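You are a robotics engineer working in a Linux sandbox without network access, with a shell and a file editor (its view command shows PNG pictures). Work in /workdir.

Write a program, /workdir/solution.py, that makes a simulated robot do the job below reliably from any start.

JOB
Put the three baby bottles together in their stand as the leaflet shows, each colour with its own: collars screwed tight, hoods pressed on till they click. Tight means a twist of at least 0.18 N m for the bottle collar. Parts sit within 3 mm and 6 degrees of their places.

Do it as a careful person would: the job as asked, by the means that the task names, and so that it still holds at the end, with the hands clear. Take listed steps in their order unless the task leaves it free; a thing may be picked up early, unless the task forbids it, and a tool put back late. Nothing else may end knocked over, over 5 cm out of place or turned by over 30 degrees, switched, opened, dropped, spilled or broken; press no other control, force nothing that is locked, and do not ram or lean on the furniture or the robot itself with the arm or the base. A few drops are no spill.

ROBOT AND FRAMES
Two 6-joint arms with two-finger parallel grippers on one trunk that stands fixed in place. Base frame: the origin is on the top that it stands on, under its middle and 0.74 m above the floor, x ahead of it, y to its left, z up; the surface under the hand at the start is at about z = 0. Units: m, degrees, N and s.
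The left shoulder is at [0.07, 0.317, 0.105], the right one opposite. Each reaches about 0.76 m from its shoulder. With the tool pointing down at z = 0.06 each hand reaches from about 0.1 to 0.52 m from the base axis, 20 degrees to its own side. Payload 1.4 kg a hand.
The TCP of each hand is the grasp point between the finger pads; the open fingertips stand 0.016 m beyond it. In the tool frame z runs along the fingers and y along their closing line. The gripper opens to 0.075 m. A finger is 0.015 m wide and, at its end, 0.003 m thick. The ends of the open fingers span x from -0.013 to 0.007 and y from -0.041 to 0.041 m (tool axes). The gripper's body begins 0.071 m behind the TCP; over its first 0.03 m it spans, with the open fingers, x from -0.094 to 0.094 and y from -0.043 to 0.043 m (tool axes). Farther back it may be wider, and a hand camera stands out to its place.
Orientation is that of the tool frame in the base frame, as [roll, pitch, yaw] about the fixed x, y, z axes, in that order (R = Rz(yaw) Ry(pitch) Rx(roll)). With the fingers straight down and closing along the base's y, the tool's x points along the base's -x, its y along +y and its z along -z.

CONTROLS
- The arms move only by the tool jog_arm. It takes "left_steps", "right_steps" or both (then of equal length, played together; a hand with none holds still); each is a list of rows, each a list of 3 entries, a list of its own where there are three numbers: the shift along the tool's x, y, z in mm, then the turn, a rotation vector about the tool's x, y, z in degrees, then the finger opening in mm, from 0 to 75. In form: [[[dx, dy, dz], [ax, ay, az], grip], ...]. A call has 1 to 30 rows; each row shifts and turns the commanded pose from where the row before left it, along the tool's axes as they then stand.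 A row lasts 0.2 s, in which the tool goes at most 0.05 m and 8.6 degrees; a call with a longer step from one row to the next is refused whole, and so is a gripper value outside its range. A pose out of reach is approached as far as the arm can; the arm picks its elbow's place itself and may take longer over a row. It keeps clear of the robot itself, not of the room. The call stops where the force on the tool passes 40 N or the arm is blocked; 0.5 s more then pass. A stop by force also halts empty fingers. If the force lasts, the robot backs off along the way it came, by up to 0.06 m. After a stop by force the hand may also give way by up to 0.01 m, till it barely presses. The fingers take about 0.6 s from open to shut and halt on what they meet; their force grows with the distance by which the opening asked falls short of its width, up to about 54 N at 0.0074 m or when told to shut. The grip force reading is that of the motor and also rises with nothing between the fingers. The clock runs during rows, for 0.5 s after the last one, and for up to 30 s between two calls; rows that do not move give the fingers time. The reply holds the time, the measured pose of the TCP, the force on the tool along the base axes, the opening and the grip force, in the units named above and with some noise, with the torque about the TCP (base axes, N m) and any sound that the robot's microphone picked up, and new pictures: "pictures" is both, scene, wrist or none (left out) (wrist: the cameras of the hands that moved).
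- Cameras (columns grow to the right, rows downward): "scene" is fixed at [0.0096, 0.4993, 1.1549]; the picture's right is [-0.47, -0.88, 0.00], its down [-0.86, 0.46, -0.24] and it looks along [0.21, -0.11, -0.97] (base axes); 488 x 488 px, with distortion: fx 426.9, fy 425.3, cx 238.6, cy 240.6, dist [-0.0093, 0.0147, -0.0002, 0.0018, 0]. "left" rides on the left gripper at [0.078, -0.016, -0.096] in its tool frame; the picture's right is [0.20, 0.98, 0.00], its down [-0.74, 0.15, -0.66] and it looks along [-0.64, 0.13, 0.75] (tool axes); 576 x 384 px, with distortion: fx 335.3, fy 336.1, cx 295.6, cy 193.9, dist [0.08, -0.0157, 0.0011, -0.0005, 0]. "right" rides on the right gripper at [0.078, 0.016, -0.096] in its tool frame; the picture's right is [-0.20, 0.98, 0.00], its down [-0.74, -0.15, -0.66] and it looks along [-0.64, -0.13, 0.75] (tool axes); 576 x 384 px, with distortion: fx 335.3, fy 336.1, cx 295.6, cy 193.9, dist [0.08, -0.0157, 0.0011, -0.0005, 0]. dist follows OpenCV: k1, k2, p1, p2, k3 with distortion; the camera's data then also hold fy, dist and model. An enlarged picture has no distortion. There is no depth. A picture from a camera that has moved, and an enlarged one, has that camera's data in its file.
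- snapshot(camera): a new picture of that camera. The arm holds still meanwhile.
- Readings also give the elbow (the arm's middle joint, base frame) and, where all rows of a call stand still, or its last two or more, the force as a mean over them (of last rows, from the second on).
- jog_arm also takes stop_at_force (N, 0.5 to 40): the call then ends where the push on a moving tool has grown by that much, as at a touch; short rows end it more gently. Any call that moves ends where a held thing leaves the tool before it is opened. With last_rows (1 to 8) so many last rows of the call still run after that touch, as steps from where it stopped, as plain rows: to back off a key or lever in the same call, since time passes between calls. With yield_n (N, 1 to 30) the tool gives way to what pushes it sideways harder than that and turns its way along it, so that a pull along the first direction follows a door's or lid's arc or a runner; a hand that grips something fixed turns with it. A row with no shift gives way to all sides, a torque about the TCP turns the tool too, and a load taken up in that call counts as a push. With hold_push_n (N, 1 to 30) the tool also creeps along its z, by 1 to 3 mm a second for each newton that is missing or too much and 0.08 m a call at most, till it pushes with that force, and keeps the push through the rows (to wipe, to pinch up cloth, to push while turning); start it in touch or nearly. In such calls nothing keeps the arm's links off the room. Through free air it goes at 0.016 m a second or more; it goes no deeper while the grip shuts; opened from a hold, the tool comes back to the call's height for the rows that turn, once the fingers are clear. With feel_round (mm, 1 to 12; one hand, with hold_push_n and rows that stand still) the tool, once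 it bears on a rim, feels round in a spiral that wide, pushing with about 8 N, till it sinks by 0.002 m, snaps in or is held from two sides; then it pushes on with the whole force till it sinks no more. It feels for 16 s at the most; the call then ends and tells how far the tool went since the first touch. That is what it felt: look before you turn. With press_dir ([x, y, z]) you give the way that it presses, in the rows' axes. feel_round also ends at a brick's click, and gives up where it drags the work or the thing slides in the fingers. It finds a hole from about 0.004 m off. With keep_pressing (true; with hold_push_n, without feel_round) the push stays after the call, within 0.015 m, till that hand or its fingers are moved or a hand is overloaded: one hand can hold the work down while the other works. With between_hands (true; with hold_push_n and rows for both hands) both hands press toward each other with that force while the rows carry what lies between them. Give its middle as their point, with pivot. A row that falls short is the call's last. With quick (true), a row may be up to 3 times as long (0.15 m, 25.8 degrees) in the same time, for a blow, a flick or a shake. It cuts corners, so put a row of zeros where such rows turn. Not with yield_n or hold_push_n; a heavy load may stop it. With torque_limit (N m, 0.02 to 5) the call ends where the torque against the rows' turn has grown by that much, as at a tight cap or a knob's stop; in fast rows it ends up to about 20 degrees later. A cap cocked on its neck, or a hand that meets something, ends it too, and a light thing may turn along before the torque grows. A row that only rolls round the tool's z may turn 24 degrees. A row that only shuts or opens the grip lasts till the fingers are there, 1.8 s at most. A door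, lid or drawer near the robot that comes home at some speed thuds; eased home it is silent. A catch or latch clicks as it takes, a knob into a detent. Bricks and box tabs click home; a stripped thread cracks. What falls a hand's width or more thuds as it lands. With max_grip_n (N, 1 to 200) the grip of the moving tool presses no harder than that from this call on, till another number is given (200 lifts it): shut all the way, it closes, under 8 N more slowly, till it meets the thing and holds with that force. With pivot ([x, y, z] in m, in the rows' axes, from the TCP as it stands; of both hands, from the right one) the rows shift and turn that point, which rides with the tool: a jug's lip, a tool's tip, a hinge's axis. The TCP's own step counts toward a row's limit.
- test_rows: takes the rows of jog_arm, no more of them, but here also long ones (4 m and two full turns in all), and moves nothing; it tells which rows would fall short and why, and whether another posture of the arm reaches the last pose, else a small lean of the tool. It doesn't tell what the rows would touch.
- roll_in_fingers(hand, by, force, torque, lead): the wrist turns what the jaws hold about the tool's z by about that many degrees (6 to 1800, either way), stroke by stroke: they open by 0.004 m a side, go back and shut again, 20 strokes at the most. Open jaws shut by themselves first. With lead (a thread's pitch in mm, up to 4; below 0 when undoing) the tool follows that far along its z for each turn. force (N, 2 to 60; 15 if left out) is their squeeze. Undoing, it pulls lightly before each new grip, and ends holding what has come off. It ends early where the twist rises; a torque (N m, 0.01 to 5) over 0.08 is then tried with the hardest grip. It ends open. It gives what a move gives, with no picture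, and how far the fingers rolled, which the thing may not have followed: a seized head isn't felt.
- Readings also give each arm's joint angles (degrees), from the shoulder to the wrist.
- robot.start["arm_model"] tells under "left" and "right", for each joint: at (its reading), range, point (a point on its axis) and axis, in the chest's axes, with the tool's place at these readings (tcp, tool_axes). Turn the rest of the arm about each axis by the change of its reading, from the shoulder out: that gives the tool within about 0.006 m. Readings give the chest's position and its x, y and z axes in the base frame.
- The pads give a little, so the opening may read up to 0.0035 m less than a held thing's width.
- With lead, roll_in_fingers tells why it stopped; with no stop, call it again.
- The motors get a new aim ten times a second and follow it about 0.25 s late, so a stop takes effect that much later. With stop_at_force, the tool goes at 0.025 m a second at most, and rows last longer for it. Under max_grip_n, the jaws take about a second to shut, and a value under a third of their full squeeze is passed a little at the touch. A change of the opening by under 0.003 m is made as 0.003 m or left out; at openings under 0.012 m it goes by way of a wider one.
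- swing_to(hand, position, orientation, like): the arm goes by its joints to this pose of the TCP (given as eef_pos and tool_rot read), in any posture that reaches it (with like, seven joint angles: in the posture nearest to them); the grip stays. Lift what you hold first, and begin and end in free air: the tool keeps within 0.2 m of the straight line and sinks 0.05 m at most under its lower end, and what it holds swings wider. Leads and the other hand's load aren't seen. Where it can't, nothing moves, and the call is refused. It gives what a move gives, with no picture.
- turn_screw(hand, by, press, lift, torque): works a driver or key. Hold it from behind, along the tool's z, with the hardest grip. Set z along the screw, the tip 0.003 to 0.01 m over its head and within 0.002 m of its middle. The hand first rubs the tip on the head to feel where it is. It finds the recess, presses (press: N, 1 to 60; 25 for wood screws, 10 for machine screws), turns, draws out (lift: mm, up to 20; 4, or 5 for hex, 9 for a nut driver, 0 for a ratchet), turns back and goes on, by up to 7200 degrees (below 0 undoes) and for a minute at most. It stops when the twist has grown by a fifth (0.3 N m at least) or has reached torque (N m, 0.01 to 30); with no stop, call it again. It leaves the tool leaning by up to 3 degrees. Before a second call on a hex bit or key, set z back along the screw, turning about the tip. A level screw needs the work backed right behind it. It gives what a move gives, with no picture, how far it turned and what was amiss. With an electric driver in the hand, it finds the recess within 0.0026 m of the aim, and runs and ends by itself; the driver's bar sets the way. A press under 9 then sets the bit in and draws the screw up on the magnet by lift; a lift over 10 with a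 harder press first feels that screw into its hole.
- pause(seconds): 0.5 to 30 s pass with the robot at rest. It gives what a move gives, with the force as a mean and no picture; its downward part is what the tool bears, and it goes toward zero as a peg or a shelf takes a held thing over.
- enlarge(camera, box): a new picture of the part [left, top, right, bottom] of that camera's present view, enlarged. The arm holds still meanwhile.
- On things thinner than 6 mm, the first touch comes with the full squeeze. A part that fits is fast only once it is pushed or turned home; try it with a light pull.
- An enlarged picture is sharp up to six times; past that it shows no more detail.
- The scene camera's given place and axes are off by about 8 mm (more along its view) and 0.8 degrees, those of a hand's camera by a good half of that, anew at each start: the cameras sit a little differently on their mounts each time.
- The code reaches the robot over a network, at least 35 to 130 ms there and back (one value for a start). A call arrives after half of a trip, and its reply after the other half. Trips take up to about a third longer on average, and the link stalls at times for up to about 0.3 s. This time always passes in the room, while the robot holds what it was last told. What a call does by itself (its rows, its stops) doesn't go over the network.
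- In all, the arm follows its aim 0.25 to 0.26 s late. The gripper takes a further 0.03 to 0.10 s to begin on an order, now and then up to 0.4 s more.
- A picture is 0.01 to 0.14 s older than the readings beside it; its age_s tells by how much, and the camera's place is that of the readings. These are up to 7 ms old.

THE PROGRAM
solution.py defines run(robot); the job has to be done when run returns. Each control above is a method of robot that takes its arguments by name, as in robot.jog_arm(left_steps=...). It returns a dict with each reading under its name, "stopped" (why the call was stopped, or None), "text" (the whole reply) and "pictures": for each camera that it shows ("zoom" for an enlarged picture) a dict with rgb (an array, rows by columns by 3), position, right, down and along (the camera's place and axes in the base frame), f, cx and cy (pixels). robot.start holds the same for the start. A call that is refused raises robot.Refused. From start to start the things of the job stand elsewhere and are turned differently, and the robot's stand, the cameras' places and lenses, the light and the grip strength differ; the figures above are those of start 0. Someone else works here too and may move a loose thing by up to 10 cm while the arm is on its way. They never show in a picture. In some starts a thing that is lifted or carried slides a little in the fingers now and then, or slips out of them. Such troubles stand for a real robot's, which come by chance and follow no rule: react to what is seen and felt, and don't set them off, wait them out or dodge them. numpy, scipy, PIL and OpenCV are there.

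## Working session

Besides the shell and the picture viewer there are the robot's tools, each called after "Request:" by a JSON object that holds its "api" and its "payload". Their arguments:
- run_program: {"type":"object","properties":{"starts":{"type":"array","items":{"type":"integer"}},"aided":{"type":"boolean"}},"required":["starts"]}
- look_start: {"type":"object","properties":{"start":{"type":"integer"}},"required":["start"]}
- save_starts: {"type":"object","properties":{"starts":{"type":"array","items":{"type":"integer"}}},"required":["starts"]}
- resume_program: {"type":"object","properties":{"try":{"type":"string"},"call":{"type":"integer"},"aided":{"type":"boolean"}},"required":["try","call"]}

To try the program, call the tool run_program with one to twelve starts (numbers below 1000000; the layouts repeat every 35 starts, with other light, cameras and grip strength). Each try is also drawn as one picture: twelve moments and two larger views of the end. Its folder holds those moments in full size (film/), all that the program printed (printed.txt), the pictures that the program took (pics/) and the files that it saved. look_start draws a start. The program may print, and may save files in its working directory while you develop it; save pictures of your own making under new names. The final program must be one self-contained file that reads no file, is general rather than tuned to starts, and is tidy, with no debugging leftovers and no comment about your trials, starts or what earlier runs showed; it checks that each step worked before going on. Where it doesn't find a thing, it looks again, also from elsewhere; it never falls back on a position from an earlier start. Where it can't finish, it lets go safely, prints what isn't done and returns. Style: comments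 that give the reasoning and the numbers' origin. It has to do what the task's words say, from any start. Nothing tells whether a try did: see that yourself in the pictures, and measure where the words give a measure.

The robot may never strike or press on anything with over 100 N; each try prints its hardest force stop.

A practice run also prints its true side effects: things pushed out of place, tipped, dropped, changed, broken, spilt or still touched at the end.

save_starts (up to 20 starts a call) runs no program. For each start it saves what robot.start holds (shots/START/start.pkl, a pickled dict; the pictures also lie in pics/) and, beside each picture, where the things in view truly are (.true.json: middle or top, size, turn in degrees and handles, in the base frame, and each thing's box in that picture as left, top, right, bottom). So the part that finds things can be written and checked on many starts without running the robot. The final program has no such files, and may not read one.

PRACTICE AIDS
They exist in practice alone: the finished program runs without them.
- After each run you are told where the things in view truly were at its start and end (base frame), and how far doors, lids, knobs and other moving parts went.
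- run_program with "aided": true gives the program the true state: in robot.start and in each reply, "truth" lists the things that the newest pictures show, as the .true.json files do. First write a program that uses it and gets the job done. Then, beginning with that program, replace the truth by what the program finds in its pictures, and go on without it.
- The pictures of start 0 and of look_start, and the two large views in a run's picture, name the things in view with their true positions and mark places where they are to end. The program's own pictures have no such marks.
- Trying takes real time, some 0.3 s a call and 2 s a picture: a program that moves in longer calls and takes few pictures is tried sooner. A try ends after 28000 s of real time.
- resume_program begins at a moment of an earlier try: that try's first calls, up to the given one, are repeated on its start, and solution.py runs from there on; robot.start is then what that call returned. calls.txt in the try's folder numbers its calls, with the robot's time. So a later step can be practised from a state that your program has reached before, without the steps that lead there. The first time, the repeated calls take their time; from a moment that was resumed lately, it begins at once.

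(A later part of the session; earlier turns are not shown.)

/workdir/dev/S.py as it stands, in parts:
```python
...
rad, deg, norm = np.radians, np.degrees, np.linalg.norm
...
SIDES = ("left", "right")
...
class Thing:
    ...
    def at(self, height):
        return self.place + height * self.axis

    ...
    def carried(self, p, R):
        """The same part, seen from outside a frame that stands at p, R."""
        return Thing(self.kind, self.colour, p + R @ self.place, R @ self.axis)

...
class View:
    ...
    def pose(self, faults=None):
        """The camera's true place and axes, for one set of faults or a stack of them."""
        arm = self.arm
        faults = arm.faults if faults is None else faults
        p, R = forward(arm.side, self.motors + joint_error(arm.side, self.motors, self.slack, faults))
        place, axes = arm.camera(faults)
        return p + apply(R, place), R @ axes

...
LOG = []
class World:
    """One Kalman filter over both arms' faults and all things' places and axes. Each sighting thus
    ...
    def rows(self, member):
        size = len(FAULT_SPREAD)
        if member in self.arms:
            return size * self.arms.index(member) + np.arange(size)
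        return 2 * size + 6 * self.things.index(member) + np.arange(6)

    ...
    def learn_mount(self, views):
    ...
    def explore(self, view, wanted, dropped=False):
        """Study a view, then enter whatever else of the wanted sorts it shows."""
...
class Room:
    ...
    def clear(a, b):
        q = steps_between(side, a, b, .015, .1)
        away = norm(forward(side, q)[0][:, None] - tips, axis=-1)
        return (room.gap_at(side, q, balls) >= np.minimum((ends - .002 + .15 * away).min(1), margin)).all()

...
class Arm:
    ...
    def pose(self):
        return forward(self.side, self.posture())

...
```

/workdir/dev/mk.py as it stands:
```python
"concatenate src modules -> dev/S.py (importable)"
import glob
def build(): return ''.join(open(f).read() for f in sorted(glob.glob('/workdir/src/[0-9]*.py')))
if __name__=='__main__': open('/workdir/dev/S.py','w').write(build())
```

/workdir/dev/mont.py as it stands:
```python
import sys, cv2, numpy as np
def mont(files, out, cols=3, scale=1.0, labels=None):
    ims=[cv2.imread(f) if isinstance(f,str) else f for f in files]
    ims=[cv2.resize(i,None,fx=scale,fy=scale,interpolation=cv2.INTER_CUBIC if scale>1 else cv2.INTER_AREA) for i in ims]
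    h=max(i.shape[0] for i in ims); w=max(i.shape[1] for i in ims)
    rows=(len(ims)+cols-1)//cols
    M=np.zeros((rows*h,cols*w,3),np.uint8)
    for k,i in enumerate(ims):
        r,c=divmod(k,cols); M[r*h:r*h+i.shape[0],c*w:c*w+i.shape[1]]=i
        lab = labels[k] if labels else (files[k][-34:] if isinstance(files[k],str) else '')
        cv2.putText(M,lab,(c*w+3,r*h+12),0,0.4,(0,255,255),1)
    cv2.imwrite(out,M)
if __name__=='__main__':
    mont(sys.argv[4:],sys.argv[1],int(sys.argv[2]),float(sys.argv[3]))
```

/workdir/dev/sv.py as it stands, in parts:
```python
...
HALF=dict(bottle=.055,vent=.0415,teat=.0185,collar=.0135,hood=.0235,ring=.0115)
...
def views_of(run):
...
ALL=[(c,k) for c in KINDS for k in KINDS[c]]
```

```bash
cd /workdir; cat src/45_arm.py; cat dev/sv.py dev/t.py dev/base.py; cat solution.py
```

```text
# ------------------------------------------------------------------------------ driving an arm

# From pressing a fingertip on the table: the motors' stiffness (N m/rad), and how far friction
# alone may leave each of them short of its aim.
STIFFNESS = np.array([350, 350, 350, 20, 12, 10])
STICKING = rad([.3, .4, .4, 1, .5, .5])


class Arm:
    """One arm. Poses and postures are the true ones, that is the readings put right by `faults`."""

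    def __init__(self, robot, side):
        self.robot, self.side = robot, side
        self.faults = np.zeros(len(FAULT_SPREAD))
        self.slack = np.zeros(6)                    # which flank of its play each joint rests on
        self.grip, self.load = .075, None
        self.read(robot.start)
        self.aim = self.motors.copy()               # the posture that the motors were last given
        p, R = forward(side, self.motors)
        place, axes = camera_pose(robot.start["pictures"][side])
        self.mount = R.T @ (place - p), R.T @ axes

    def read(self, reply):
        self.reply = reply
        j = self.reading("joint angles")
        self.motors = rad([j[0], j[1], j[3], j[4], j[5] - 90, j[6]])
        if self.side == "left":
            self.motors *= [-1, 1, 1, 1, -1, -1]
        self.refine(self.reading("eef_pos"), Rotation.from_euler("xyz", rad(self.reading("tool_rot"))).as_matrix())
        self.opening = float(self.reading("opening"))

    def refine(self, p, R):
        """Poses are given more finely than the joint angles are."""
        fine = inverse(self.side, p, R)
        if abs(fine - self.motors).max() < .03:
            self.motors = fine

    def reading(self, name):
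        return np.array(self.reply[f"{self.side}_{name}"])

    def posture(self):
        return self.motors + joint_error(self.side, self.motors, self.slack, self.faults)

    def pose(self):
        return forward(self.side, self.posture())

    def camera(self, faults=None):
        """The camera's true place and axes on the tool."""
        faults = self.faults if faults is None else faults
        return self.mount[0] + faults[..., MOUNT_SHIFT], turn(faults[..., MOUNT_TURN]) @ self.mount[1]

    def snapshot(self):
        picture = self.robot.snapshot(camera=self.side)["pictures"][self.side]
        place, axes = camera_pose(picture)          # the wrist may have crept on since the last reading
        R = axes @ self.mount[1].T
        self.refine(place - R @ self.mount[0], R)
        return picture

    def motors_for(self, q):
        return q - joint_error(self.side, q - self.faults[OFFSET], 0, self.faults)

    def leeway(self, q):
        """How far (rad) each posture of a stack is from the ends of the joints; -1 if there is none."""
        m = q - self.faults[OFFSET]
        room = np.minimum(m - LOWEST[self.side], HIGHEST[self.side] - m)
        room[..., 2] = np.minimum(room[..., 2], m[..., 2] - FOREARM_BEND - rad(12))     # arm stretched
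        return np.nan_to_num(room.min(-1), nan=-1)

    def balls(self, opening=None):
        return hand_balls(self.side, self.opening if opening is None else opening, self.load)

    def play(self, aims, rest=0, free=True, **options):
        """Send the motors through these postures; True if nothing stopped them."""
        aims = np.array([self.aim, *aims])
        aims = np.concatenate([aims] + rest * [aims[-1:]])
        p, R = forward(self.side, aims)
        back = R[:-1].swapaxes(1, 2)
        rows = [[shift.tolist(), angle.tolist(), 1000 * self.grip] for shift, angle in
                zip(1000 * apply(back, np.diff(p, axis=0)), deg(turn_of(back @ R[1:])))]
        before = self.motors
        for first in range(0, len(rows), 30):
            self.read(self.robot.jog_arm(**{f"{self.side}_steps": rows[first:first + 30]}, **options))
            if self.reply["stopped"]:
                break
        stopped = bool(self.reply["stopped"])
        # A joint rests on the flank that its last sizeable move pushed it to.
        way = np.array([before] if stopped else [before, *aims[1:]])
        for j in range(6):
            far = np.nonzero(abs(way[:, j] - self.motors[j]) > rad(1))[0]
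            moved = self.motors[j] - way[far[-1] if len(far) else 0, j]
            self.slack[j] = np.clip(self.slack[j] - moved / rad(.2), -1, 1)
        self.aim = self.motors.copy() if stopped else aims[-1]
        return not stopped

    def follow(self, corners, pace=1., **options):
        """Go through true postures, each joint straight from one to the next."""
        aims = [self.aim]
        for q in corners:
            aims += list(steps_between(self.side, aims[-1], self.motors_for(q), .046 * pace, rad(8) * pace))
        # Half steps at both ends keep the start and the stop soft.
        if len(aims) > 3:
            aims = [aims[0], .6 * aims[0] + .4 * aims[1], *aims[1:-1], .3 * aims[-2] + .7 * aims[-1], aims[-1]]
        return self.play(aims[1:], **options)

    def line(self, p, R, step=.01):
        """True postures along the straight line from here to a pose."""
        p0, R0 = self.pose()
        w = turn_of(R @ R0.T)
        t = np.linspace(0, 1, int(max(norm(p - p0) / step, norm(w) / (5 * step))) + 2)[1:, None]
        return inverse(self.side, p0 + t * (p - p0), turn(t * w) @ R0)

    def slide(self, p, R, step=.015, **options):
        """Move straight to a pose, `step` in each row."""
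        q = self.line(p, R, step)
        if self.leeway(q).min() < -.02:
            raise Trouble(f"the {self.side} arm does not reach")
        # The motors' present lag behind their aim is carried at first and let go along the way.
        lag = (self.aim - self.motors_for(self.posture())) * np.linspace(1, 0, len(q) + 1)[1:, None]
        return self.play(self.motors_for(q) + lag, **options)

    def trim(self, p, R, within=.0007, tries=3):
        """Friction leaves the tool short of its aim: aim beyond by what is missing."""
        goal = inverse(self.side, p, R)
        for _ in range(tries):
            now, R_now = self.pose()
            if norm(now - p) < within and norm(turn_of(R_now.T @ R)) < 15 * within or np.isnan(goal).any():
                break
            self.play([self.aim + np.clip(.9 * (goal - self.posture()), -.025, .025)], rest=1)

    def set_grip(self, opening, force=200):
        self.grip = opening
        self.play([], rest=1, max_grip_n=force)

    def vantage(self, room, point, distance, avoid=()):
        """A free posture from which the point shows in the picture's upper half, clear of the fingers."""
        place, axes = self.camera()
        level = swing(axes @ unit(np.array([0, -.22, 1])), UP)
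        azimuth, lean, roll, far = (g.ravel() for g in np.meshgrid(
            rad(np.arange(0, 360, 15)), rad([12, 24, 36, 48, 58]), rad(np.arange(0, 360, 20)), [.85, 1, 1.2, 1.5]))
        R = leaning(azimuth, lean, roll)
        ray = R[..., 2] * (far * distance)[:, None]
        q = inverse(self.side, point - ray - R @ level @ place, R @ level)
        cost = .5 * norm(q - self.posture(), axis=1) + 2 * lean ** 2 + 3 * abs(far - 1)
        for other in avoid:                         # a look from where the last one failed tells nothing new
            cost += 3 * np.maximum(1 - angle_between(R[..., 2], unit(point - other)) / rad(35), 0)
        order = np.nonzero(self.leeway(q) > rad(3))[0]
        order = order[np.argsort(cost[order])]
        for some in np.array_split(order, len(order) // 60 + 1):
            some = some[room.gap_at(self.side, q[some], self.balls()) > .025]
            sight = point - ray[some, None] * np.linspace(.07 / distance, 1, 14)[:, None]
            some = some[room.gap(sight, .012) > 0]
            if len(some):
                return q[some[0]]
        raise Trouble(f"the {self.side} hand has no view of {point.round(2)}")
"offline survey harness"
import sys,os,glob,time,pickle; sys.path.insert(0,'/workdir/dev')
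os.environ['OMP_NUM_THREADS']=os.environ['OPENBLAS_NUM_THREADS']='1'
import S
from S import *
from base import load,getpic
from mont import mont
cv2.setNumThreads(1)
np.set_printoptions(precision=2,suppress=True,linewidth=200)
HALF=dict(bottle=.055,vent=.0415,teat=.0185,collar=.0135,hood=.0235,ring=.0115)
class Fake:
    def __init__(s,start): s.start=start
    def jog_arm(s,**k): return s.next
    def snapshot(s,camera): return {'pictures':{camera:s.pic}}
def views_of(run):
    L=load(run); rob=Fake(L[0][3]); arms={k:Arm(rob,k) for k in SIDES}; V={k:[] for k in SIDES}; P={k:[] for k in SIDES}; T={}
    for n,name,k,d in L:
        for t in d.get('truth',[]): T[(t['name'],tuple(t['centre']))]=t
        if name=='jog_arm':
            s='left' if 'left_steps' in k else 'right'; a=arms[s]; b=a.motors; a.read(d); a.slack=np.clip(a.slack-(a.motors-b)/rad(.2)*(abs(a.motors-b)>rad(1)),-1,1)
        if name=='snapshot' and k['camera']!='scene':
            a=arms[k['camera']]; rob.pic=getpic(d); p=a.snapshot(); V[a.side].append(View(a,p)); V[a.side][-1].n=n; P[a.side].append(p)
    for k in SIDES: arms[k].wood=wood_tint(P[k])
    return arms,V,truths(T.values())
def truths(T):
    out=[]
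    for t in T:
        k=t['name'].split()[-1]; c=np.array(t['centre'])
        if k=='stand': out+=[('ring',c+.09*j*about(2,rad(t['yaw']))[:,0]+[0,0,.0035],0) for j in(-1,0,1)]
        elif k in HALF: out.append((k,c-[0,0,.0005*(k in('hood','collar','teat'))],t['tilt']))
    return out
def match(T,t):
    c=t.at(HALF[t.kind]); o=[x for x in T if x[0]==t.kind]
    x=min(o,key=lambda x:norm(x[1]-c)); return c-x[1],deg(np.arccos(t.axis[2]))-x[2]
def draw(view,items,z=2):
    im=cv2.resize(view.rgb[...,::-1],None,fx=z,fy=z,interpolation=cv2.INTER_CUBIC)
    for s,col,*oth in items:
        e=edges_of(view,s.thing,oth[0] if oth else [])
        for u,k in zip(e.pixels,e.sorts): cv2.circle(im,tuple(np.round((u+.5)*z-.5).astype(int).tolist()),1 if z>1 and k==0 else 0,col,-1)
        u=view.pixel(s.thing.middle())*z; cv2.putText(im,f'{s.thing.kind[0]}{s.score:.2f}/{s.share:.1f}',(int(u[0])-30,int(u[1])-25*z),0,.5,col,1)
    return im
ALL=[(c,k) for c in KINDS for k in KINDS[c]]
from sv import *
from multiprocessing import Pool
def one(run):
    arms,V,T=views_of(run); W=World(list(arms.values())); t0=time.time(); out=[]; LOG.clear()
    for k in SIDES: W.learn_mount(V[k])
    for v in V['left']+V['right']: W.explore(v,ALL)
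    for t in list(W.things):
        if t.hits>1.5 and t.hits>t.misses: W.rest(t)
    txt=f'{run[-4:]} {time.time()-t0:.0f}s '; good=set(); E=[]
    for t in W.things:
        e,a=match(T,t)
        if norm(e)<.015 and abs(a)<10: good.add(t); E.append(e*1000); txt+=f'{t.kind[0]}{t.hits:.0f}'+(f'-{t.misses:.0f}' if t.misses else '')+' '
        else: txt+=f'[{t} {t.hits:.1f}/{t.misses:.1f} {norm(e)*1000:.0f} {a:.0f}] '
    for v,t,g,s in LOG:
        if t in good and s and s.share>.95 and s.score>.6:
            grid,cov=silhouette(v,s.thing); cov=cv2.erode(np.uint8(cov),np.ones((3,3)))>0
            if cov.sum()>10: out.append((t.colour,t.kind,np.percentile(sample(v.cold,grid)[cov],[15,85]),np.percentile(sample(v.deep,grid)[cov],[15,85])))
    return txt+f'n={len(good)} mean {np.mean(E,0)} sd {np.std(E,0)}',out
O=[]
for txt,out in Pool(2).imap(one,sorted(glob.glob('/workdir/runs/017_*'))): print(txt); O+=out
for c in KINDS:
    A=np.array([np.r_[o[2],o[3]] for o in O if o[0]==c]); print(c,len(A),'cold',np.percentile(A[:,0],[1,10,50]),np.percentile(A[:,1],[50,90,99]),'deep',np.percentile(A[:,2],[1,10,50]),np.percentile(A[:,3],[50,90,99]))
import numpy as np, pickle, time, cv2
from scipy.spatial.transform import Rotation as Rot
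rad=np.radians; deg=np.degrees
L1,L2,BEND,D4,R0,Z0=.264,.25226,rad(13.76),.074,.02,.105
TCP=np.array([.044,0,.1663])
BASE={'left':np.array([.06,.3,0]),'right':np.array([.06,-.3,0])}
LO={'right':rad([-148,-88,2,-88,-88,-118]),'left':rad([-173,-88,2,-88,-88,-118])}
HI={'right':rad([173,118,175,88,88,118]),'left':rad([148,118,175,88,88,118])}
def canon(side,j):
    q=np.array([j[0],j[1],j[3],j[4],j[5]-90,j[6]],float)
    if side=='left': q*= [-1,1,1,1,-1,-1]
    return rad(q)
def rx(a): c,s=np.cos(a),np.sin(a); return np.array([[1,0,0],[0,c,-s],[0,s,c]])
def ry(a): c,s=np.cos(a),np.sin(a); return np.array([[c,0,s],[0,1,0],[-s,0,c]])
def rz(a): c,s=np.cos(a),np.sin(a); return np.array([[c,-s,0],[s,c,0],[0,0,1]])
def fk(side,q):
    a=q[1];b=q[1]+q[2]-BEND;th=q[1]+q[2]+q[3]
    r=R0+L1*np.sin(a)+L2*np.sin(b)+D4*np.sin(th); z=Z0+L1*np.cos(a)+L2*np.cos(b)+D4*np.cos(th)
    R=rz(q[0])@ry(th)@rx(q[4])@rz(q[5])
    return BASE[side]+[r*np.cos(q[0]),r*np.sin(q[0]),z]+R@TCP,R
def ik(side,p,R):
    W=p-R@TCP-BASE[side]; f=np.arctan2(W[1],W[0]); M=rz(-f)@R
    q5=-np.arcsin(np.clip(M[1,2],-1,1)); th=np.arctan2(M[0,2],M[2,2])%(2*np.pi); q6=np.arctan2(M[1,0],M[1,1])
    r=np.hypot(W[0],W[1])-R0-D4*np.sin(th); z=W[2]-Z0-D4*np.cos(th)
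    c=(r*r+z*z-L1*L1-L2*L2)/(2*L1*L2)
    if abs(c)>1: return None
    e=np.arccos(c); q2=np.arctan2(r,z)-np.arctan2(L2*np.sin(e),L1+L2*c)
    q=np.array([f,q2,e+BEND,th-q2-e-BEND,q5,q6])
    if (q<LO[side]).any() or (q>HI[side]).any(): return None
    return q
def tool(az,tilt,roll=0):
    "tool leaning outward along azimuth az by tilt from straight down (deg)"
    return rz(rad(az))@ry(np.pi-rad(tilt))@rz(rad(roll))
def rv(R): return Rot.from_matrix(R).as_rotvec()
def ex(v): return Rot.from_rotvec(v).as_matrix()
class Log:
    def __init__(s,robot): s.robot=robot; s.start=robot.start; s.Refused=robot.Refused; s.n=0; s.f=open('log.pkl','wb'); s.put('start',{},robot.start); s.last=dict(robot.start)
    def put(s,name,k,r):
        d={a:b for a,b in r.items() if a!='pictures'}
        d['pictures']={c:{a:(b if a!='rgb' else cv2.imencode('.png',b)[1]) for a,b in p.items()} for c,p in (r.get('pictures') or {}).items()}
        pickle.dump((s.n,name,k,d),s.f); s.f.flush()
    def __getattr__(s,name):
        def f(**k):
            s.n+=1; r=getattr(s.robot,name)(**k); s.put(name,k,r); s.last.update(r); return r
        return f
def load(run):
    out=[]; f=open(f'{run}/log.pkl','rb')
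    while True:
        try: out.append(pickle.load(f))
        except EOFError: return out
class Arm:
    def __init__(s,robot,side): s.r=robot; s.side=side; s.grip=75; s.sync()
    def pose(s): return np.array(s.r.last[s.side+'_eef_pos']),Rot.from_euler('xyz',s.r.last[s.side+'_tool_rot'],degrees=True).as_matrix()
    def q(s): return canon(s.side,s.r.last[s.side+'_joint angles'])
    def sync(s): s.p,s.R=s.pose()
    def play(s,poses,still=0,**k):
        rows=[]
        for p,R in poses:
            rows.append([(1000*s.R.T@(p-s.p)).tolist(),deg(rv(s.R.T@R)).tolist(),s.grip]); s.p,s.R=p,R
        rows+=[[[0,0,0],[0,0,0],s.grip]]*still
        for i in range(0,len(rows),30):
            r=s.r.jog_arm(**{s.side+'_steps':rows[i:i+30]},**k)
            if r['stopped']: print('STOP',r['stopped']); s.sync(); break
        return r
    def line(s,p,R=None,step=.03,ang=7,**k):
        R=s.R if R is None else R; p=np.array(p,float); w=rv(s.R.T@R)
        n=int(max(np.linalg.norm(p-s.p)/step,deg(np.linalg.norm(w))/ang))+1
        return s.play([(s.p+(p-s.p)*t,s.R@ex(w*t)) for t in np.arange(1,n+1)/n],**k)
    def joints(s,q,**k):
        q0=ik(s.side,s.p,s.R)
        if q0 is None: q0=s.q()
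        n=1
        while True:
            P=[fk(s.side,q0+(q-q0)*t) for t in np.arange(n+1)/n]
            if all(np.linalg.norm(a[0]-b[0])<.04 and deg(np.linalg.norm(rv(a[1].T@b[1])))<7.5 for a,b in zip(P,P[1:])): break
            n+=1
        return s.play(P[1:],**k)
    def err(s):
        p,R=s.pose(); return (1000*(p-s.p)).round(1),deg(rv(R@s.R.T)).round(2)
CAM={'left':(np.array([.078,-.016,-.096]),np.array([[0.203, 0.979, 0.0], [-0.738, 0.153, -0.657], [-0.644, 0.133, 0.754]]).T),
     'right':(np.array([.078,.016,-.096]),np.array([[-0.203, 0.979, 0.0], [-0.738, -0.153, -0.657], [-0.644, -0.133, 0.754]]).T)}
def proj(pic,X):
    v=(np.atleast_2d(X)-pic['position'])@np.array([pic['right'],pic['down'],pic['along']]).T
    x=v[:,:2]/v[:,2:]
    if 'dist' in pic:
        r2=(x*x).sum(1,keepdims=True); x=x*(1+pic['dist'][0]*r2+pic['dist'][1]*r2*r2)
    return x*pic['f']+[pic['cx'],pic['cy']]

def getpic(d,c=None):
    p=dict(d['pictures'][c] if c else list(d['pictures'].values())[0]); p['rgb']=cv2.imdecode(p['rgb'],1); return p
import sys; sys.path.insert(0,'/workdir/dev')
from S import *
from base import Log
SURVEY=[(70,-24,111,83,-20,103),(25,-24,111,83,-20,103),(-25,-24,111,83,-20,103),(-72,-24,111,83,-20,103),
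 (-62,12,82,66,-33,108),(-30,8,84,66,-33,108),(0,12,82,66,-33,108),(28,20,72,70,-33,108),(58,12,82,66,-33,108),
 (70,-12,100,82,0,0),(35,-5,92,82,0,0),(0,-5,92,82,0,0),(-35,-5,92,82,0,0),(-65,-12,100,82,0,0),(-25,0,85,78,15,-95),(50,0,85,78,15,-95)]
def run(robot):
    r=Log(robot); arms={s:Arm(r,s) for s in SIDES}
    M={'left':np.ones(6),'right':np.array([-1,1,1,1,-1,-1])}
    for s,a in arms.items():
        p,R=a.pose(); q=a.posture(); a.slide(p+(.2-p[2])*UP,turn(rad(-22)*chain(s,q)[1][1])@R,.03); a.follow([rad(SURVEY[0])*M[s]])
    for s,a in arms.items():
        for q in SURVEY:
            a.follow([rad(q)*M[s]],rest=2); a.snapshot()
        a.follow([rad(SURVEY[0])*M[s]])
    print('time',r.last['time_s'])
```

```bash
cd /workdir; cat dev/xp.py; ls runs | head -60; ls runs/017_start1015 runs/017_start1015/pics | head -30
```

```text
"aided physics experiments"
import time, pickle, os
from S import *
from base import Log
np.set_printoptions(precision=3,suppress=True,linewidth=200)
HALF=dict(bottle=.055,vent=.0415,teat=.0185,collar=.0135,hood=.0235)
def V(*a): return np.array(a,float)
class X:
    def __init__(s,robot,state=None):
        s.r=Log(robot); s.t0=time.time(); s.arm={k:Arm(s.r,k) for k in SIDES}
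        a=s.arm['right']; a.faults[OFFSET]=rad([.54,-1.27,-1.37,-.5,1.12,-1.6]); a.faults[SAG]=rad([0,.11,.32,.28,1.84,-2.62]); a.faults[PLAY][0]=rad(.15)
        a=s.arm['left']; a.faults[OFFSET]=rad([.37,.21,-1.78,1.78,-.9,-.94]); a.faults[SAG]=rad([0,.01,.19,-.26,.3,-.9]); a.faults[PLAY][0]=rad(.15)
        T=lambda k,c,p,a=UP: Thing(k,c,V(*p)-HALF.get(k,0)*unit(V(*a)),unit(V(*a)))
        d=.09*V(np.cos(rad(27)),np.sin(rad(27)),0); c=V(.311,-.221,.008)
        s.T=dict(rp=T('ring','pink',c+d),rg=T('ring','green',c),ry=T('ring','yellow',c-d),
            bp=T('bottle','pink',(.315,.039,.063)),bg=T('bottle','green',(.455,.182,.063)),by=T('bottle','yellow',(.206,.277,.026),(.07,-1,0)),
            v0=T('vent','blue',(.465,.014,.02),(-.934,-.289,.208)),v1=T('vent','blue',(.245,-.053,.017),(.2,.93,.31)),v2=T('vent','blue',(.325,-.038,.017),(-.83,.46,.31)),
            t0=T('teat','beige',(.392,.021,.0265)),t1=T('teat','beige',(.53,-.002,.0265)),t2=T('teat','beige',(.202,.136,.023),(-.3,0,.95)),
            cp=T('collar','pink',(.48,-.435,.0215)),cg=T('collar','green',(.276,-.575,.0215)),cy=T('collar','yellow',(.4,-.426,.021),(0,.31,.95)),
            hp=T('hood','pink',(.375,-.646,.0315)),hg=T('hood','green',(.449,-.54,.0315)),hy=T('hood','yellow',(.185,-.662,.028),(-.17,0,.985)))
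        for i in range(3): s.T[f'p{i}']=T('peg','',(.375+.08*(i-1)*1.0,.085,.044))
        if state:
            d=pickle.load(open(f'/workdir/runs/st_{state}.pkl','rb')); s.T=d['T']
            for k in SIDES: s.arm[k].__dict__.update(d[k])
    def save(s,name):
        pickle.dump(dict(T=s.T,**{k:{n:getattr(a,n) for n in('aim','slack','grip','load')} for k,a in s.arm.items()}),open(f'/workdir/runs/st_{name}.pkl','wb')); print('== saved',name,'call',s.r.n,'wall',round(time.time()-s.t0),'robot',s.r.last['time_s'])
    def room(s,side,but=()):
        o=[k for k in SIDES if k!=side][0]; P=chain(o,s.arm[o].posture())[0]; p,R=s.arm[o].pose()
        rods=[(BASE[o],BASE[o]+.12*UP,.06),(P[1],P[2],.05),(P[2],P[3],.05),(P[3],P[4],.05),(P[4],p,.1),(V(0,0,0),V(0,0,1.),.04)]
        return Room([t for k,t in s.T.items() if k not in but],rods,(.565,-.44,-.02))
    def go(s,side,q,but=()):
        a=s.arm[side]; return a.follow(route(side,a.posture(),q,s.room(side,but),a.balls(max(a.opening,a.grip))),rest=1)
    def truth(s,side=None,kind=None,near=None):
        out=[]
        for c in ([side] if side else [])+['scene']:
            out+=s.r.snapshot(camera=c)['truth']
            s.seen=out
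            if kind:
                o=[t for t in out if t['name'].split()[-1]==kind and np.linalg.norm(V(*t['centre'])-near)<.04]
                if o: return min(o,key=lambda t:np.linalg.norm(V(*t['centre'])-near))
        return None if kind else out
    def show(s,side,near,tag=''):
        T={t['name']+str(t['centre']):t for t in s.truth(side)}
        print(tag,'   ',*[' '.join(map(str,(t['name'].split()[-1],*[round(1000*v) for v in t['centre']],'y',round(t.get('yaw')),'t',t.get('tilt'),'|'))) for t in T.values() if np.hypot(*(V(*t['centre'])-near)[:2])<.03 or 'stand' in t['name']])
    def state(s,side,tag=''):
        a=s.arm[side]; p,R=a.pose(); print(tag,'p',(p*1000).round(1),'lag',deg(a.aim-a.motors).round(1),'F',a.reading('ft_force'),'M',a.reading('ft_torque'),'open',a.opening,a.reading('gripper_force'),(a.reply["stopped"] or "")[:90],[l[:150] for l in a.reply["text"].split("\n") if not l.startswith(("left","right","chest","time","truth","stopped"))])
    def options(s,side,poses,load,opening,but,floor=BOARD):
        "poses: list of (p,R) stacks over azimuth -> score per azimuth"
        a=s.arm[side]; room=s.room(side,but); balls=hand_balls(side,opening,load); sc=1e9
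        for p,R in poses:
            q=inverse(side,p,R); lee=a.leeway(q); ok=lee>0; g=np.full(len(q),-1.)
            if ok.any(): g[ok]=room.gap_at(side,q[ok],balls,floor-.01)
            sc=np.minimum(sc,np.minimum(g/.02,np.minimum(lee/.15,1))+.05*lee-.05*abs(np.nan_to_num(q[:,4])))
        return sc
    def pick(s,side,key,lean,h,pad=(-.002,0,.006),opening=.075,force=20,roll=0,back=.06):
        a=s.arm[side]; t=s.T[key]; az=rad(np.arange(0,360,5))
        R=frame(t.axis)@leaning(az,rad(lean),rad(roll)); p=t.at(h)-R@V(*pad); pre=p-back*R[:,:,2]
        sc=s.options(side,[(p,R),(pre,R),(p+.04*UP,R)],None,opening,(key,))
        if t.axis[2]<.7: sc-=3*np.maximum(abs(R[:,2,1])-.05,0)
        i=sc.argmax(); print('pick',key,'score',sc[i].round(2),'q',deg(inverse(side,p[i],R[i])).round())
        assert sc[i]>0
        p,R,pre=p[i],R[i],pre[i]; a.grip=opening; s.go(side,inverse(side,pre,R)); a.trim(pre,R,.0015,2); s.r.snapshot(camera=side)
        a.slide(p,R,.012,rest=1); a.trim(p,R); s.r.snapshot(camera=side); s.state(side,'at grip')
        a.set_grip(0,force); a.play([],rest=2); s.state(side,'gripped'); p,R=a.pose()
        a.load=Thing(t.kind,t.colour,R.T@(t.place-p),R.T@t.axis); s.held=key; del s.T[key]
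        a.slide(p+.04*UP,R,.012,rest=1); s.state(side,'lifted'); s.inhand(side)
    def inhand(s,side):
        a=s.arm[side]; p,R=a.pose(); l=a.load; c=p+R@l.at(HALF[l.kind]); t=s.truth(side,l.kind,c)
        print('in hand: truth-model',(1000*(V(*t['centre'])-c)).round(1),'tilt',t['tilt'],'model tilt',deg(np.arccos((R@l.axis)[2])).round(1))
        l.place=l.place+R.T@(V(*t['centre'])-c)
    def hover(s,side,place,rise,but=(),az=None):
        a=s.arm[side]; l=a.load; A=rad(np.arange(0,360,5)) if az is None else rad([az])
        R=about(2,A)@swing(l.axis,UP); p=place-R@l.place
        sc=s.options(side,[(p,R),(p+rise*UP,R)],None,a.opening+.012,but); i=sc.argmax(); p,R=p[i],R[i]; print('place score',sc[i].round(2),'az',deg(A[i]),'q',deg(inverse(side,p,R)).round())
        assert sc[i]>0
        s.go(side,inverse(side,p+rise*UP,R)); a.trim(p+rise*UP,R); s.inhand(side); p=place-R@l.place; a.trim(p+rise*UP,R); s.inhand(side)
        s.zoom(side,place+rise*UP)
        return place-R@l.place,R
    def zoom(s,side,X,w=.06):
        s.r.enlarge(camera=side,box=[144,70,432,262])
        pic=pickle.load(open('/workdir/shots/1/start.pkl','rb'))['pictures']['scene']; v=(X-pic['position'])@np.array([pic['right'],pic['down'],pic['along']]).T; u=v[:2]/v[2]*pic['f']+[pic['cx'],pic['cy']]; k=max(41,w*pic['f']/v[2])
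        s.r.enlarge(camera='scene',box=[float(x) for x in(u[0]-k,u[1]-k,u[0]+k,u[1]+k)])
    def release(s,side,key,place,extra=.012,back=.06):
        a=s.arm[side]; l=a.load; a.load=None; a.set_grip(min(.075,a.opening+extra)); a.play([],rest=2); p,R=a.pose(); s.T[key]=Thing(l.kind,l.colour,place,UP)
        a.slide(p-back*R[:,2],R,.012,rest=1)
    def arc(s,side,c,p,R,a0,a1,dz=0,step=7,**k):
        a=s.arm[side]; n=int(abs(a1-a0)/step)+1; Q=about(2,rad(np.linspace(a0,a1,n+1)[1:]))
        q=inverse(side,c+Q@(p-c)+np.linspace(0,dz,n+1)[1:,None]*UP,Q@R); assert a.leeway(q).min()>-.02,a.leeway(q)
        return a.play(a.motors_for(q),rest=1,**k)
003_start0
004_start1
005_start1
006_start1
006_start2
006_start30
007_start1
008_start1
009_start1
010_start1
011_start1
012_start1
013_start1
014_start1
015_start1
016_start1
016_start106
016_start36
016_start71
017_start1015
017_start1016
017_start1017
017_start1018
017_start1019
017_start1020
017_start1021
017_start1022
017_start1023
017_start1024
017_start1025
017_start1026
st_a.pkl
st_b.pkl
st_c.pkl
st_d.pkl
st_e.pkl
st_f.pkl
st_g.pkl
st_h.pkl
st_i.pkl
st_j.pkl
st_k.pkl
st_l.pkl
st_m.pkl
st_n.pkl
st_o0.pkl
st_o1.pkl
st_o2.pkl
st_o3.pkl
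st_p0.pkl
st_p1.pkl
st_p2.pkl
st_p3.pkl
st_q.pkl
st_r.pkl
st_s.pkl
st_t.pkl
st_u.pkl
runs/017_start1015:
calls.txt
film
film.png
log.pkl
pics
printed.txt
solution.py

runs/017_start1015/pics:
000_left.json
000_left.png
000_right.json
000_right.png
000_scene.json
000_scene.png
007_left.json
007_left.png
009_left.json
009_left.png
012_left.json
012_left.png
014_left.json
014_left.png
017_left.json
017_left.png
019_left.json
019_left.png
022_left.json
022_left.png
```

View /workdir/start0/pics/000_scene.png

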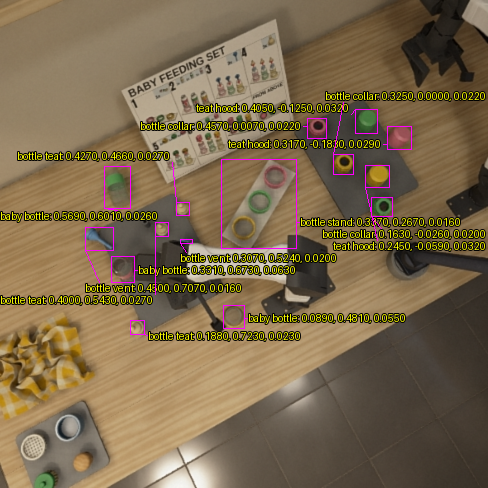

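```bash
cd /workdir; rm -f v/*.png; python3 dev/mont.py v/a.png 4 0.7 $(ls runs/017_start1018/pics/*_left.png | tail -16); python3 dev/mont.py v/b.png 4 0.7 $(ls runs/017_start1018/pics/*_right.png | tail -16); cat dev/truths.py
```

```text
import json, glob, pickle, numpy as np
def truth(s):
    out=[]
    for c in ('scene','left','right'):
        for t in json.load(open(f'/workdir/shots/{s}/pics/000_{c}.true.json'))['things']:
            if not any(o['name']==t['name'] and o['centre']==t['centre'] for o in out): out.append(t)
    return out
if __name__=='__main__':
  for s in range(35):
    T=truth(s); st=pickle.load(open(f'shots/{s}/start.pkl','rb'))
    print('==',s,len(T),'L',st['left_eef_pos'],st['left_tool_rot'],'R',st['right_eef_pos'],'cam',st['pictures']['scene']['position'],st['pictures']['scene']['f'],st['pictures']['scene']['rgb'].shape, st['pictures']['left']['f'],st['pictures']['left']['rgb'].shape, st['chest position'])
    for n in ('bottle stand','baby bottle','bottle vent','bottle teat','bottle collar','teat hood'):
        print('   ',n.split()[-1],' '.join(f"({t['centre'][0]:.2f},{t['centre'][1]:.2f},{t['centre'][2]:.3f} y{t['yaw']:.0f} t{t['tilt']})" for t in T if t['name']==n), set(tuple(t['size']) for t in T if t['name']==n) if s<3 else '')
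```

View /workdir/v/a.png

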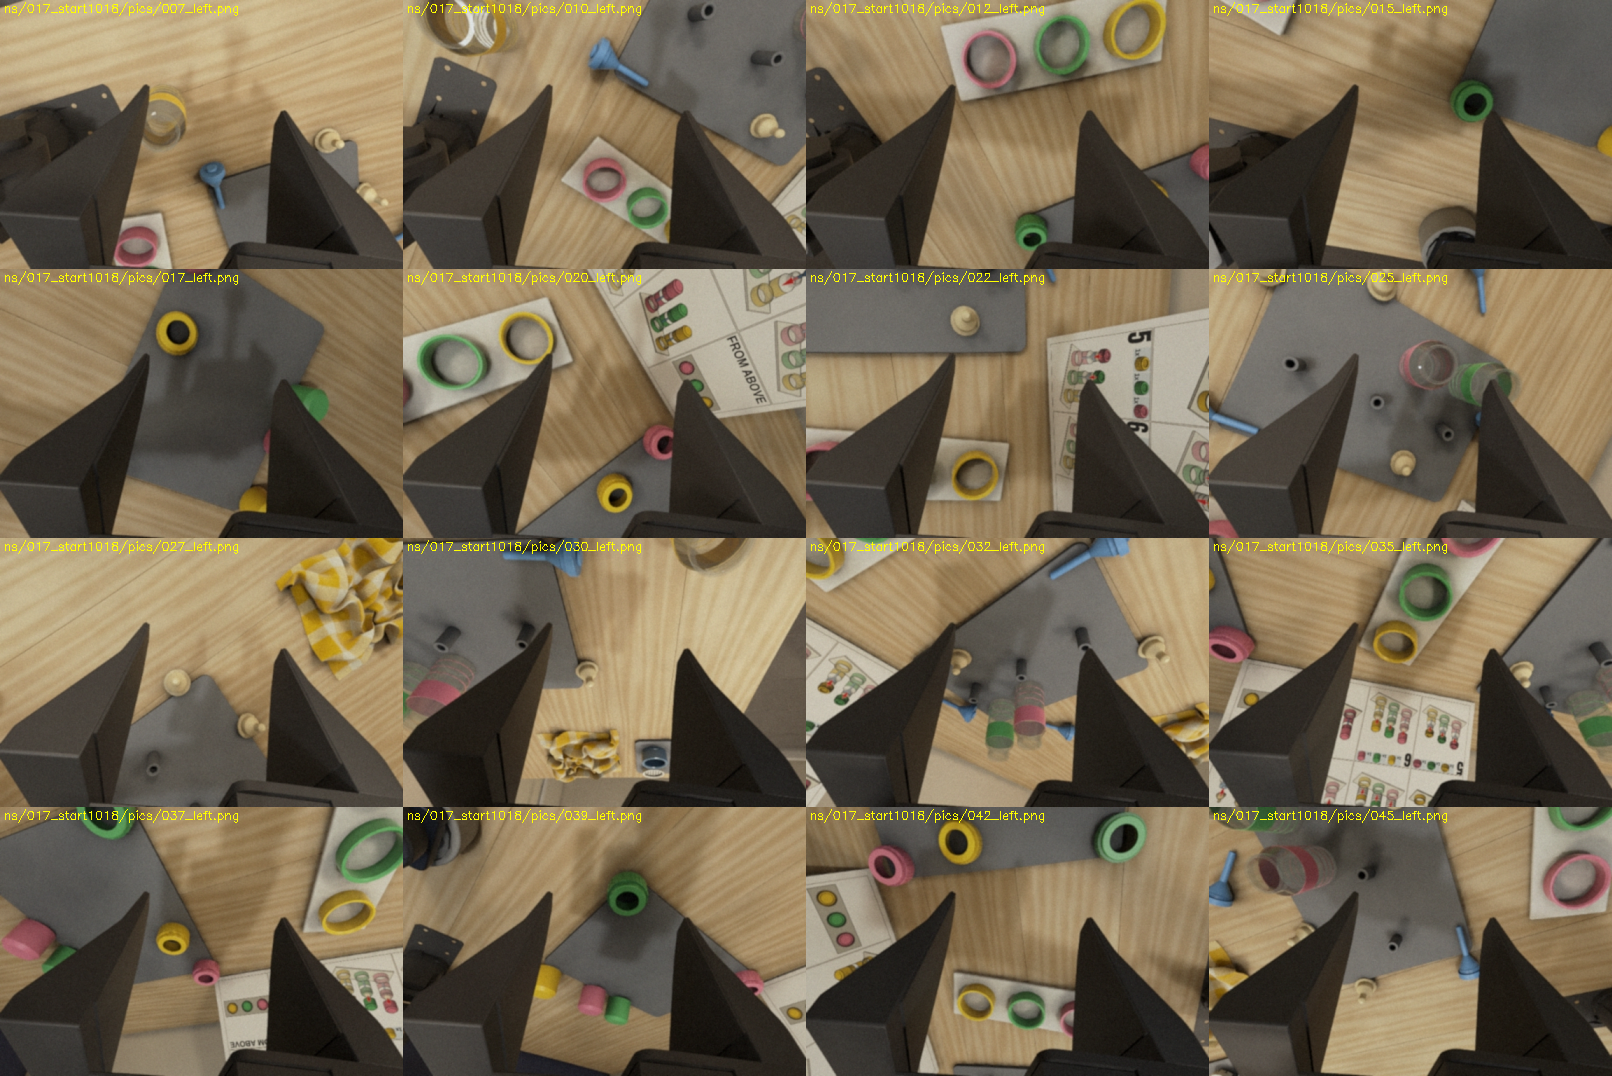

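View /workdir/v/b.png

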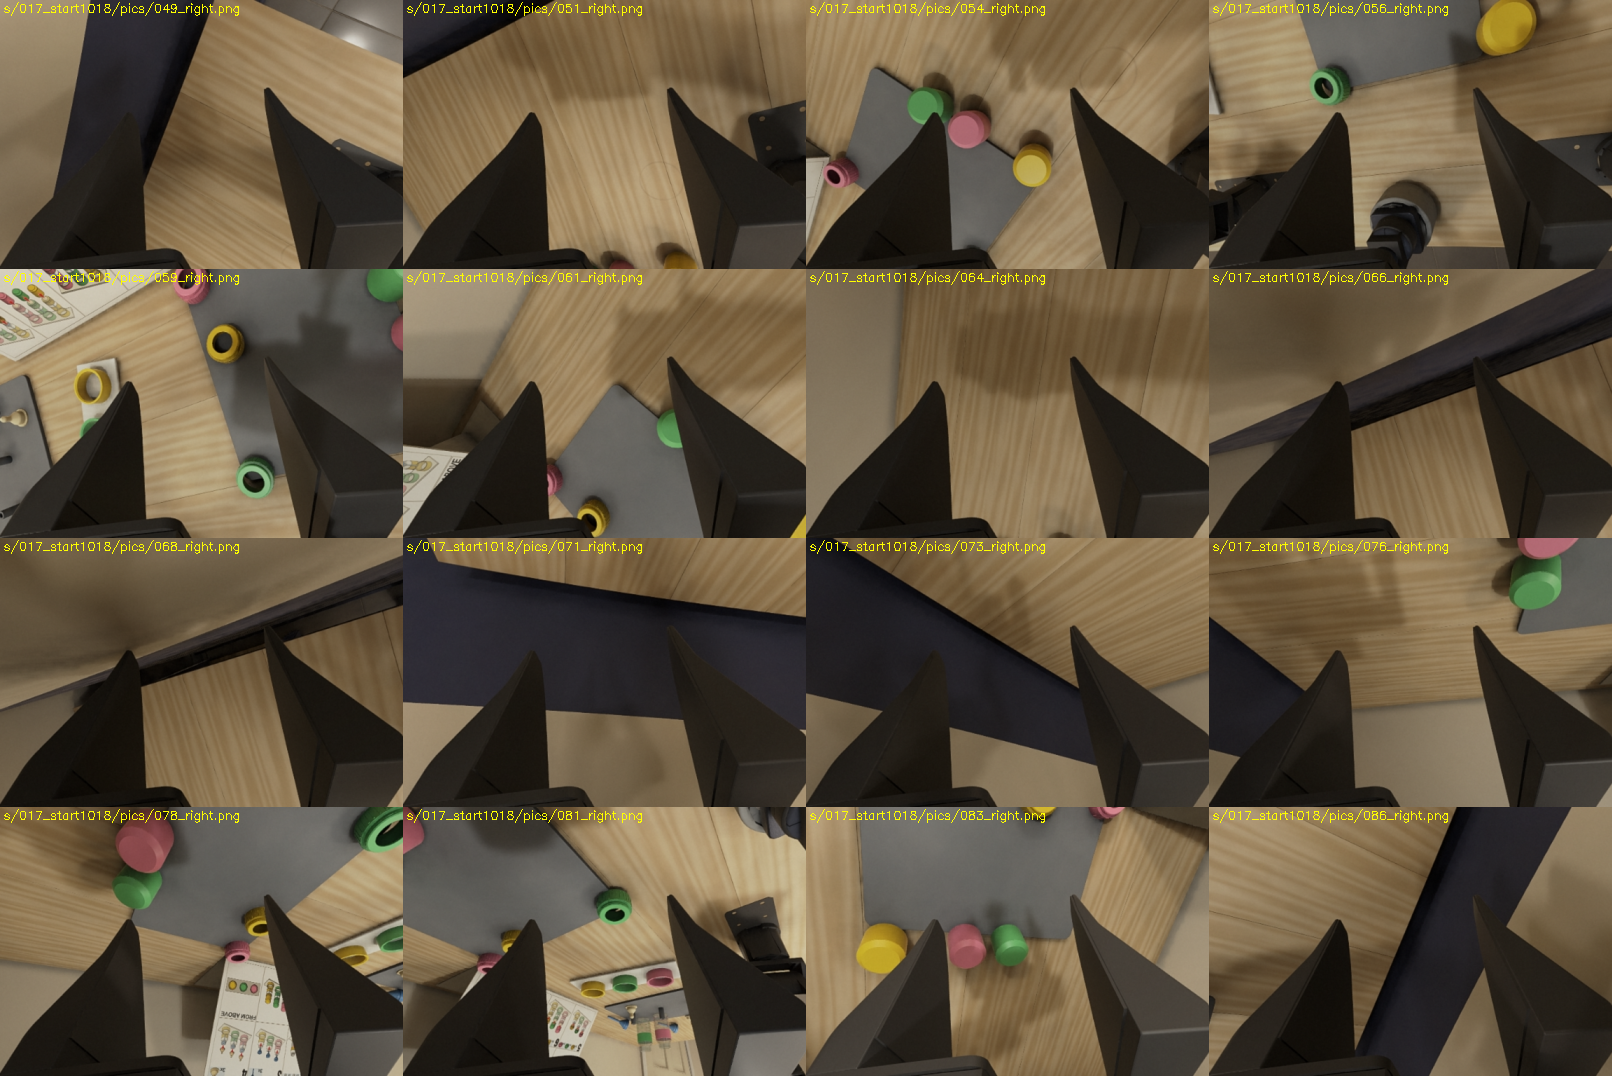

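```bash
cd /workdir; cat > dev/cache.py <<'E'
from sv import *
from multiprocessing import Pool
def one(run):
    arms,V,T=views_of(run); W=World(list(arms.values())); LOG.clear()
    for k in SIDES: W.learn_mount(V[k])
    mount={k:(arms[k].faults[24:30].copy(),W.covariance[np.ix_(W.rows(arms[k])[24:],W.rows(arms[k])[24:])].copy(),arms[k].mount) for k in SIDES}
    for v in V['left']+V['right']: W.explore(v,ALL)
    out=[]
    for v,t,g,s in LOG:
        if s and s.score>.6 and s.share>.7:
            th=s.thing.carried(*v.pose()); c=th.at(HALF[th.kind]); o=[x for x in T if x[0]==th.kind]; x=min(o,key=lambda x:norm(x[1]-c))
            if norm(x[1]-c)<.07 and (t is None or t.hits>t.misses):
                J=np.c_[np.eye(3),HALF[th.kind]*np.eye(3)]
                out.append(dict(side=v.arm.side,n=v.n,motors=v.motors,slack=v.slack,kind=th.kind,c=s.thing.at(HALF[th.kind]),C=J@s.covariance@J.T,axis=s.thing.axis,CA=s.covariance[3:,3:],true=x[1],tilt=x[2],score=s.score,share=s.share,f=v.f))
    return run,mount,out
D=Pool(2).map(one,sorted(glob.glob('/workdir/runs/017_*')))
pickle.dump(D,open('/workdir/runs/cache17.pkl','wb'))
for run,m,o in D: print(run[-4:],sum(x['side']=='left' for x in o),sum(x['side']=='right' for x in o))
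E
python3 dev/mk.py; cd dev; time python3 cache.py
```

```text
1015 60 24
1016 29 50
1017 50 16
1018 42 18
1019 43 21
1020 30 46
1021 51 26
1022 51 19
1023 51 28
1024 35 52
1025 34 34
1026 34 36
real	0m46.282s
user	1m28.753s
sys	0m0.832s
```

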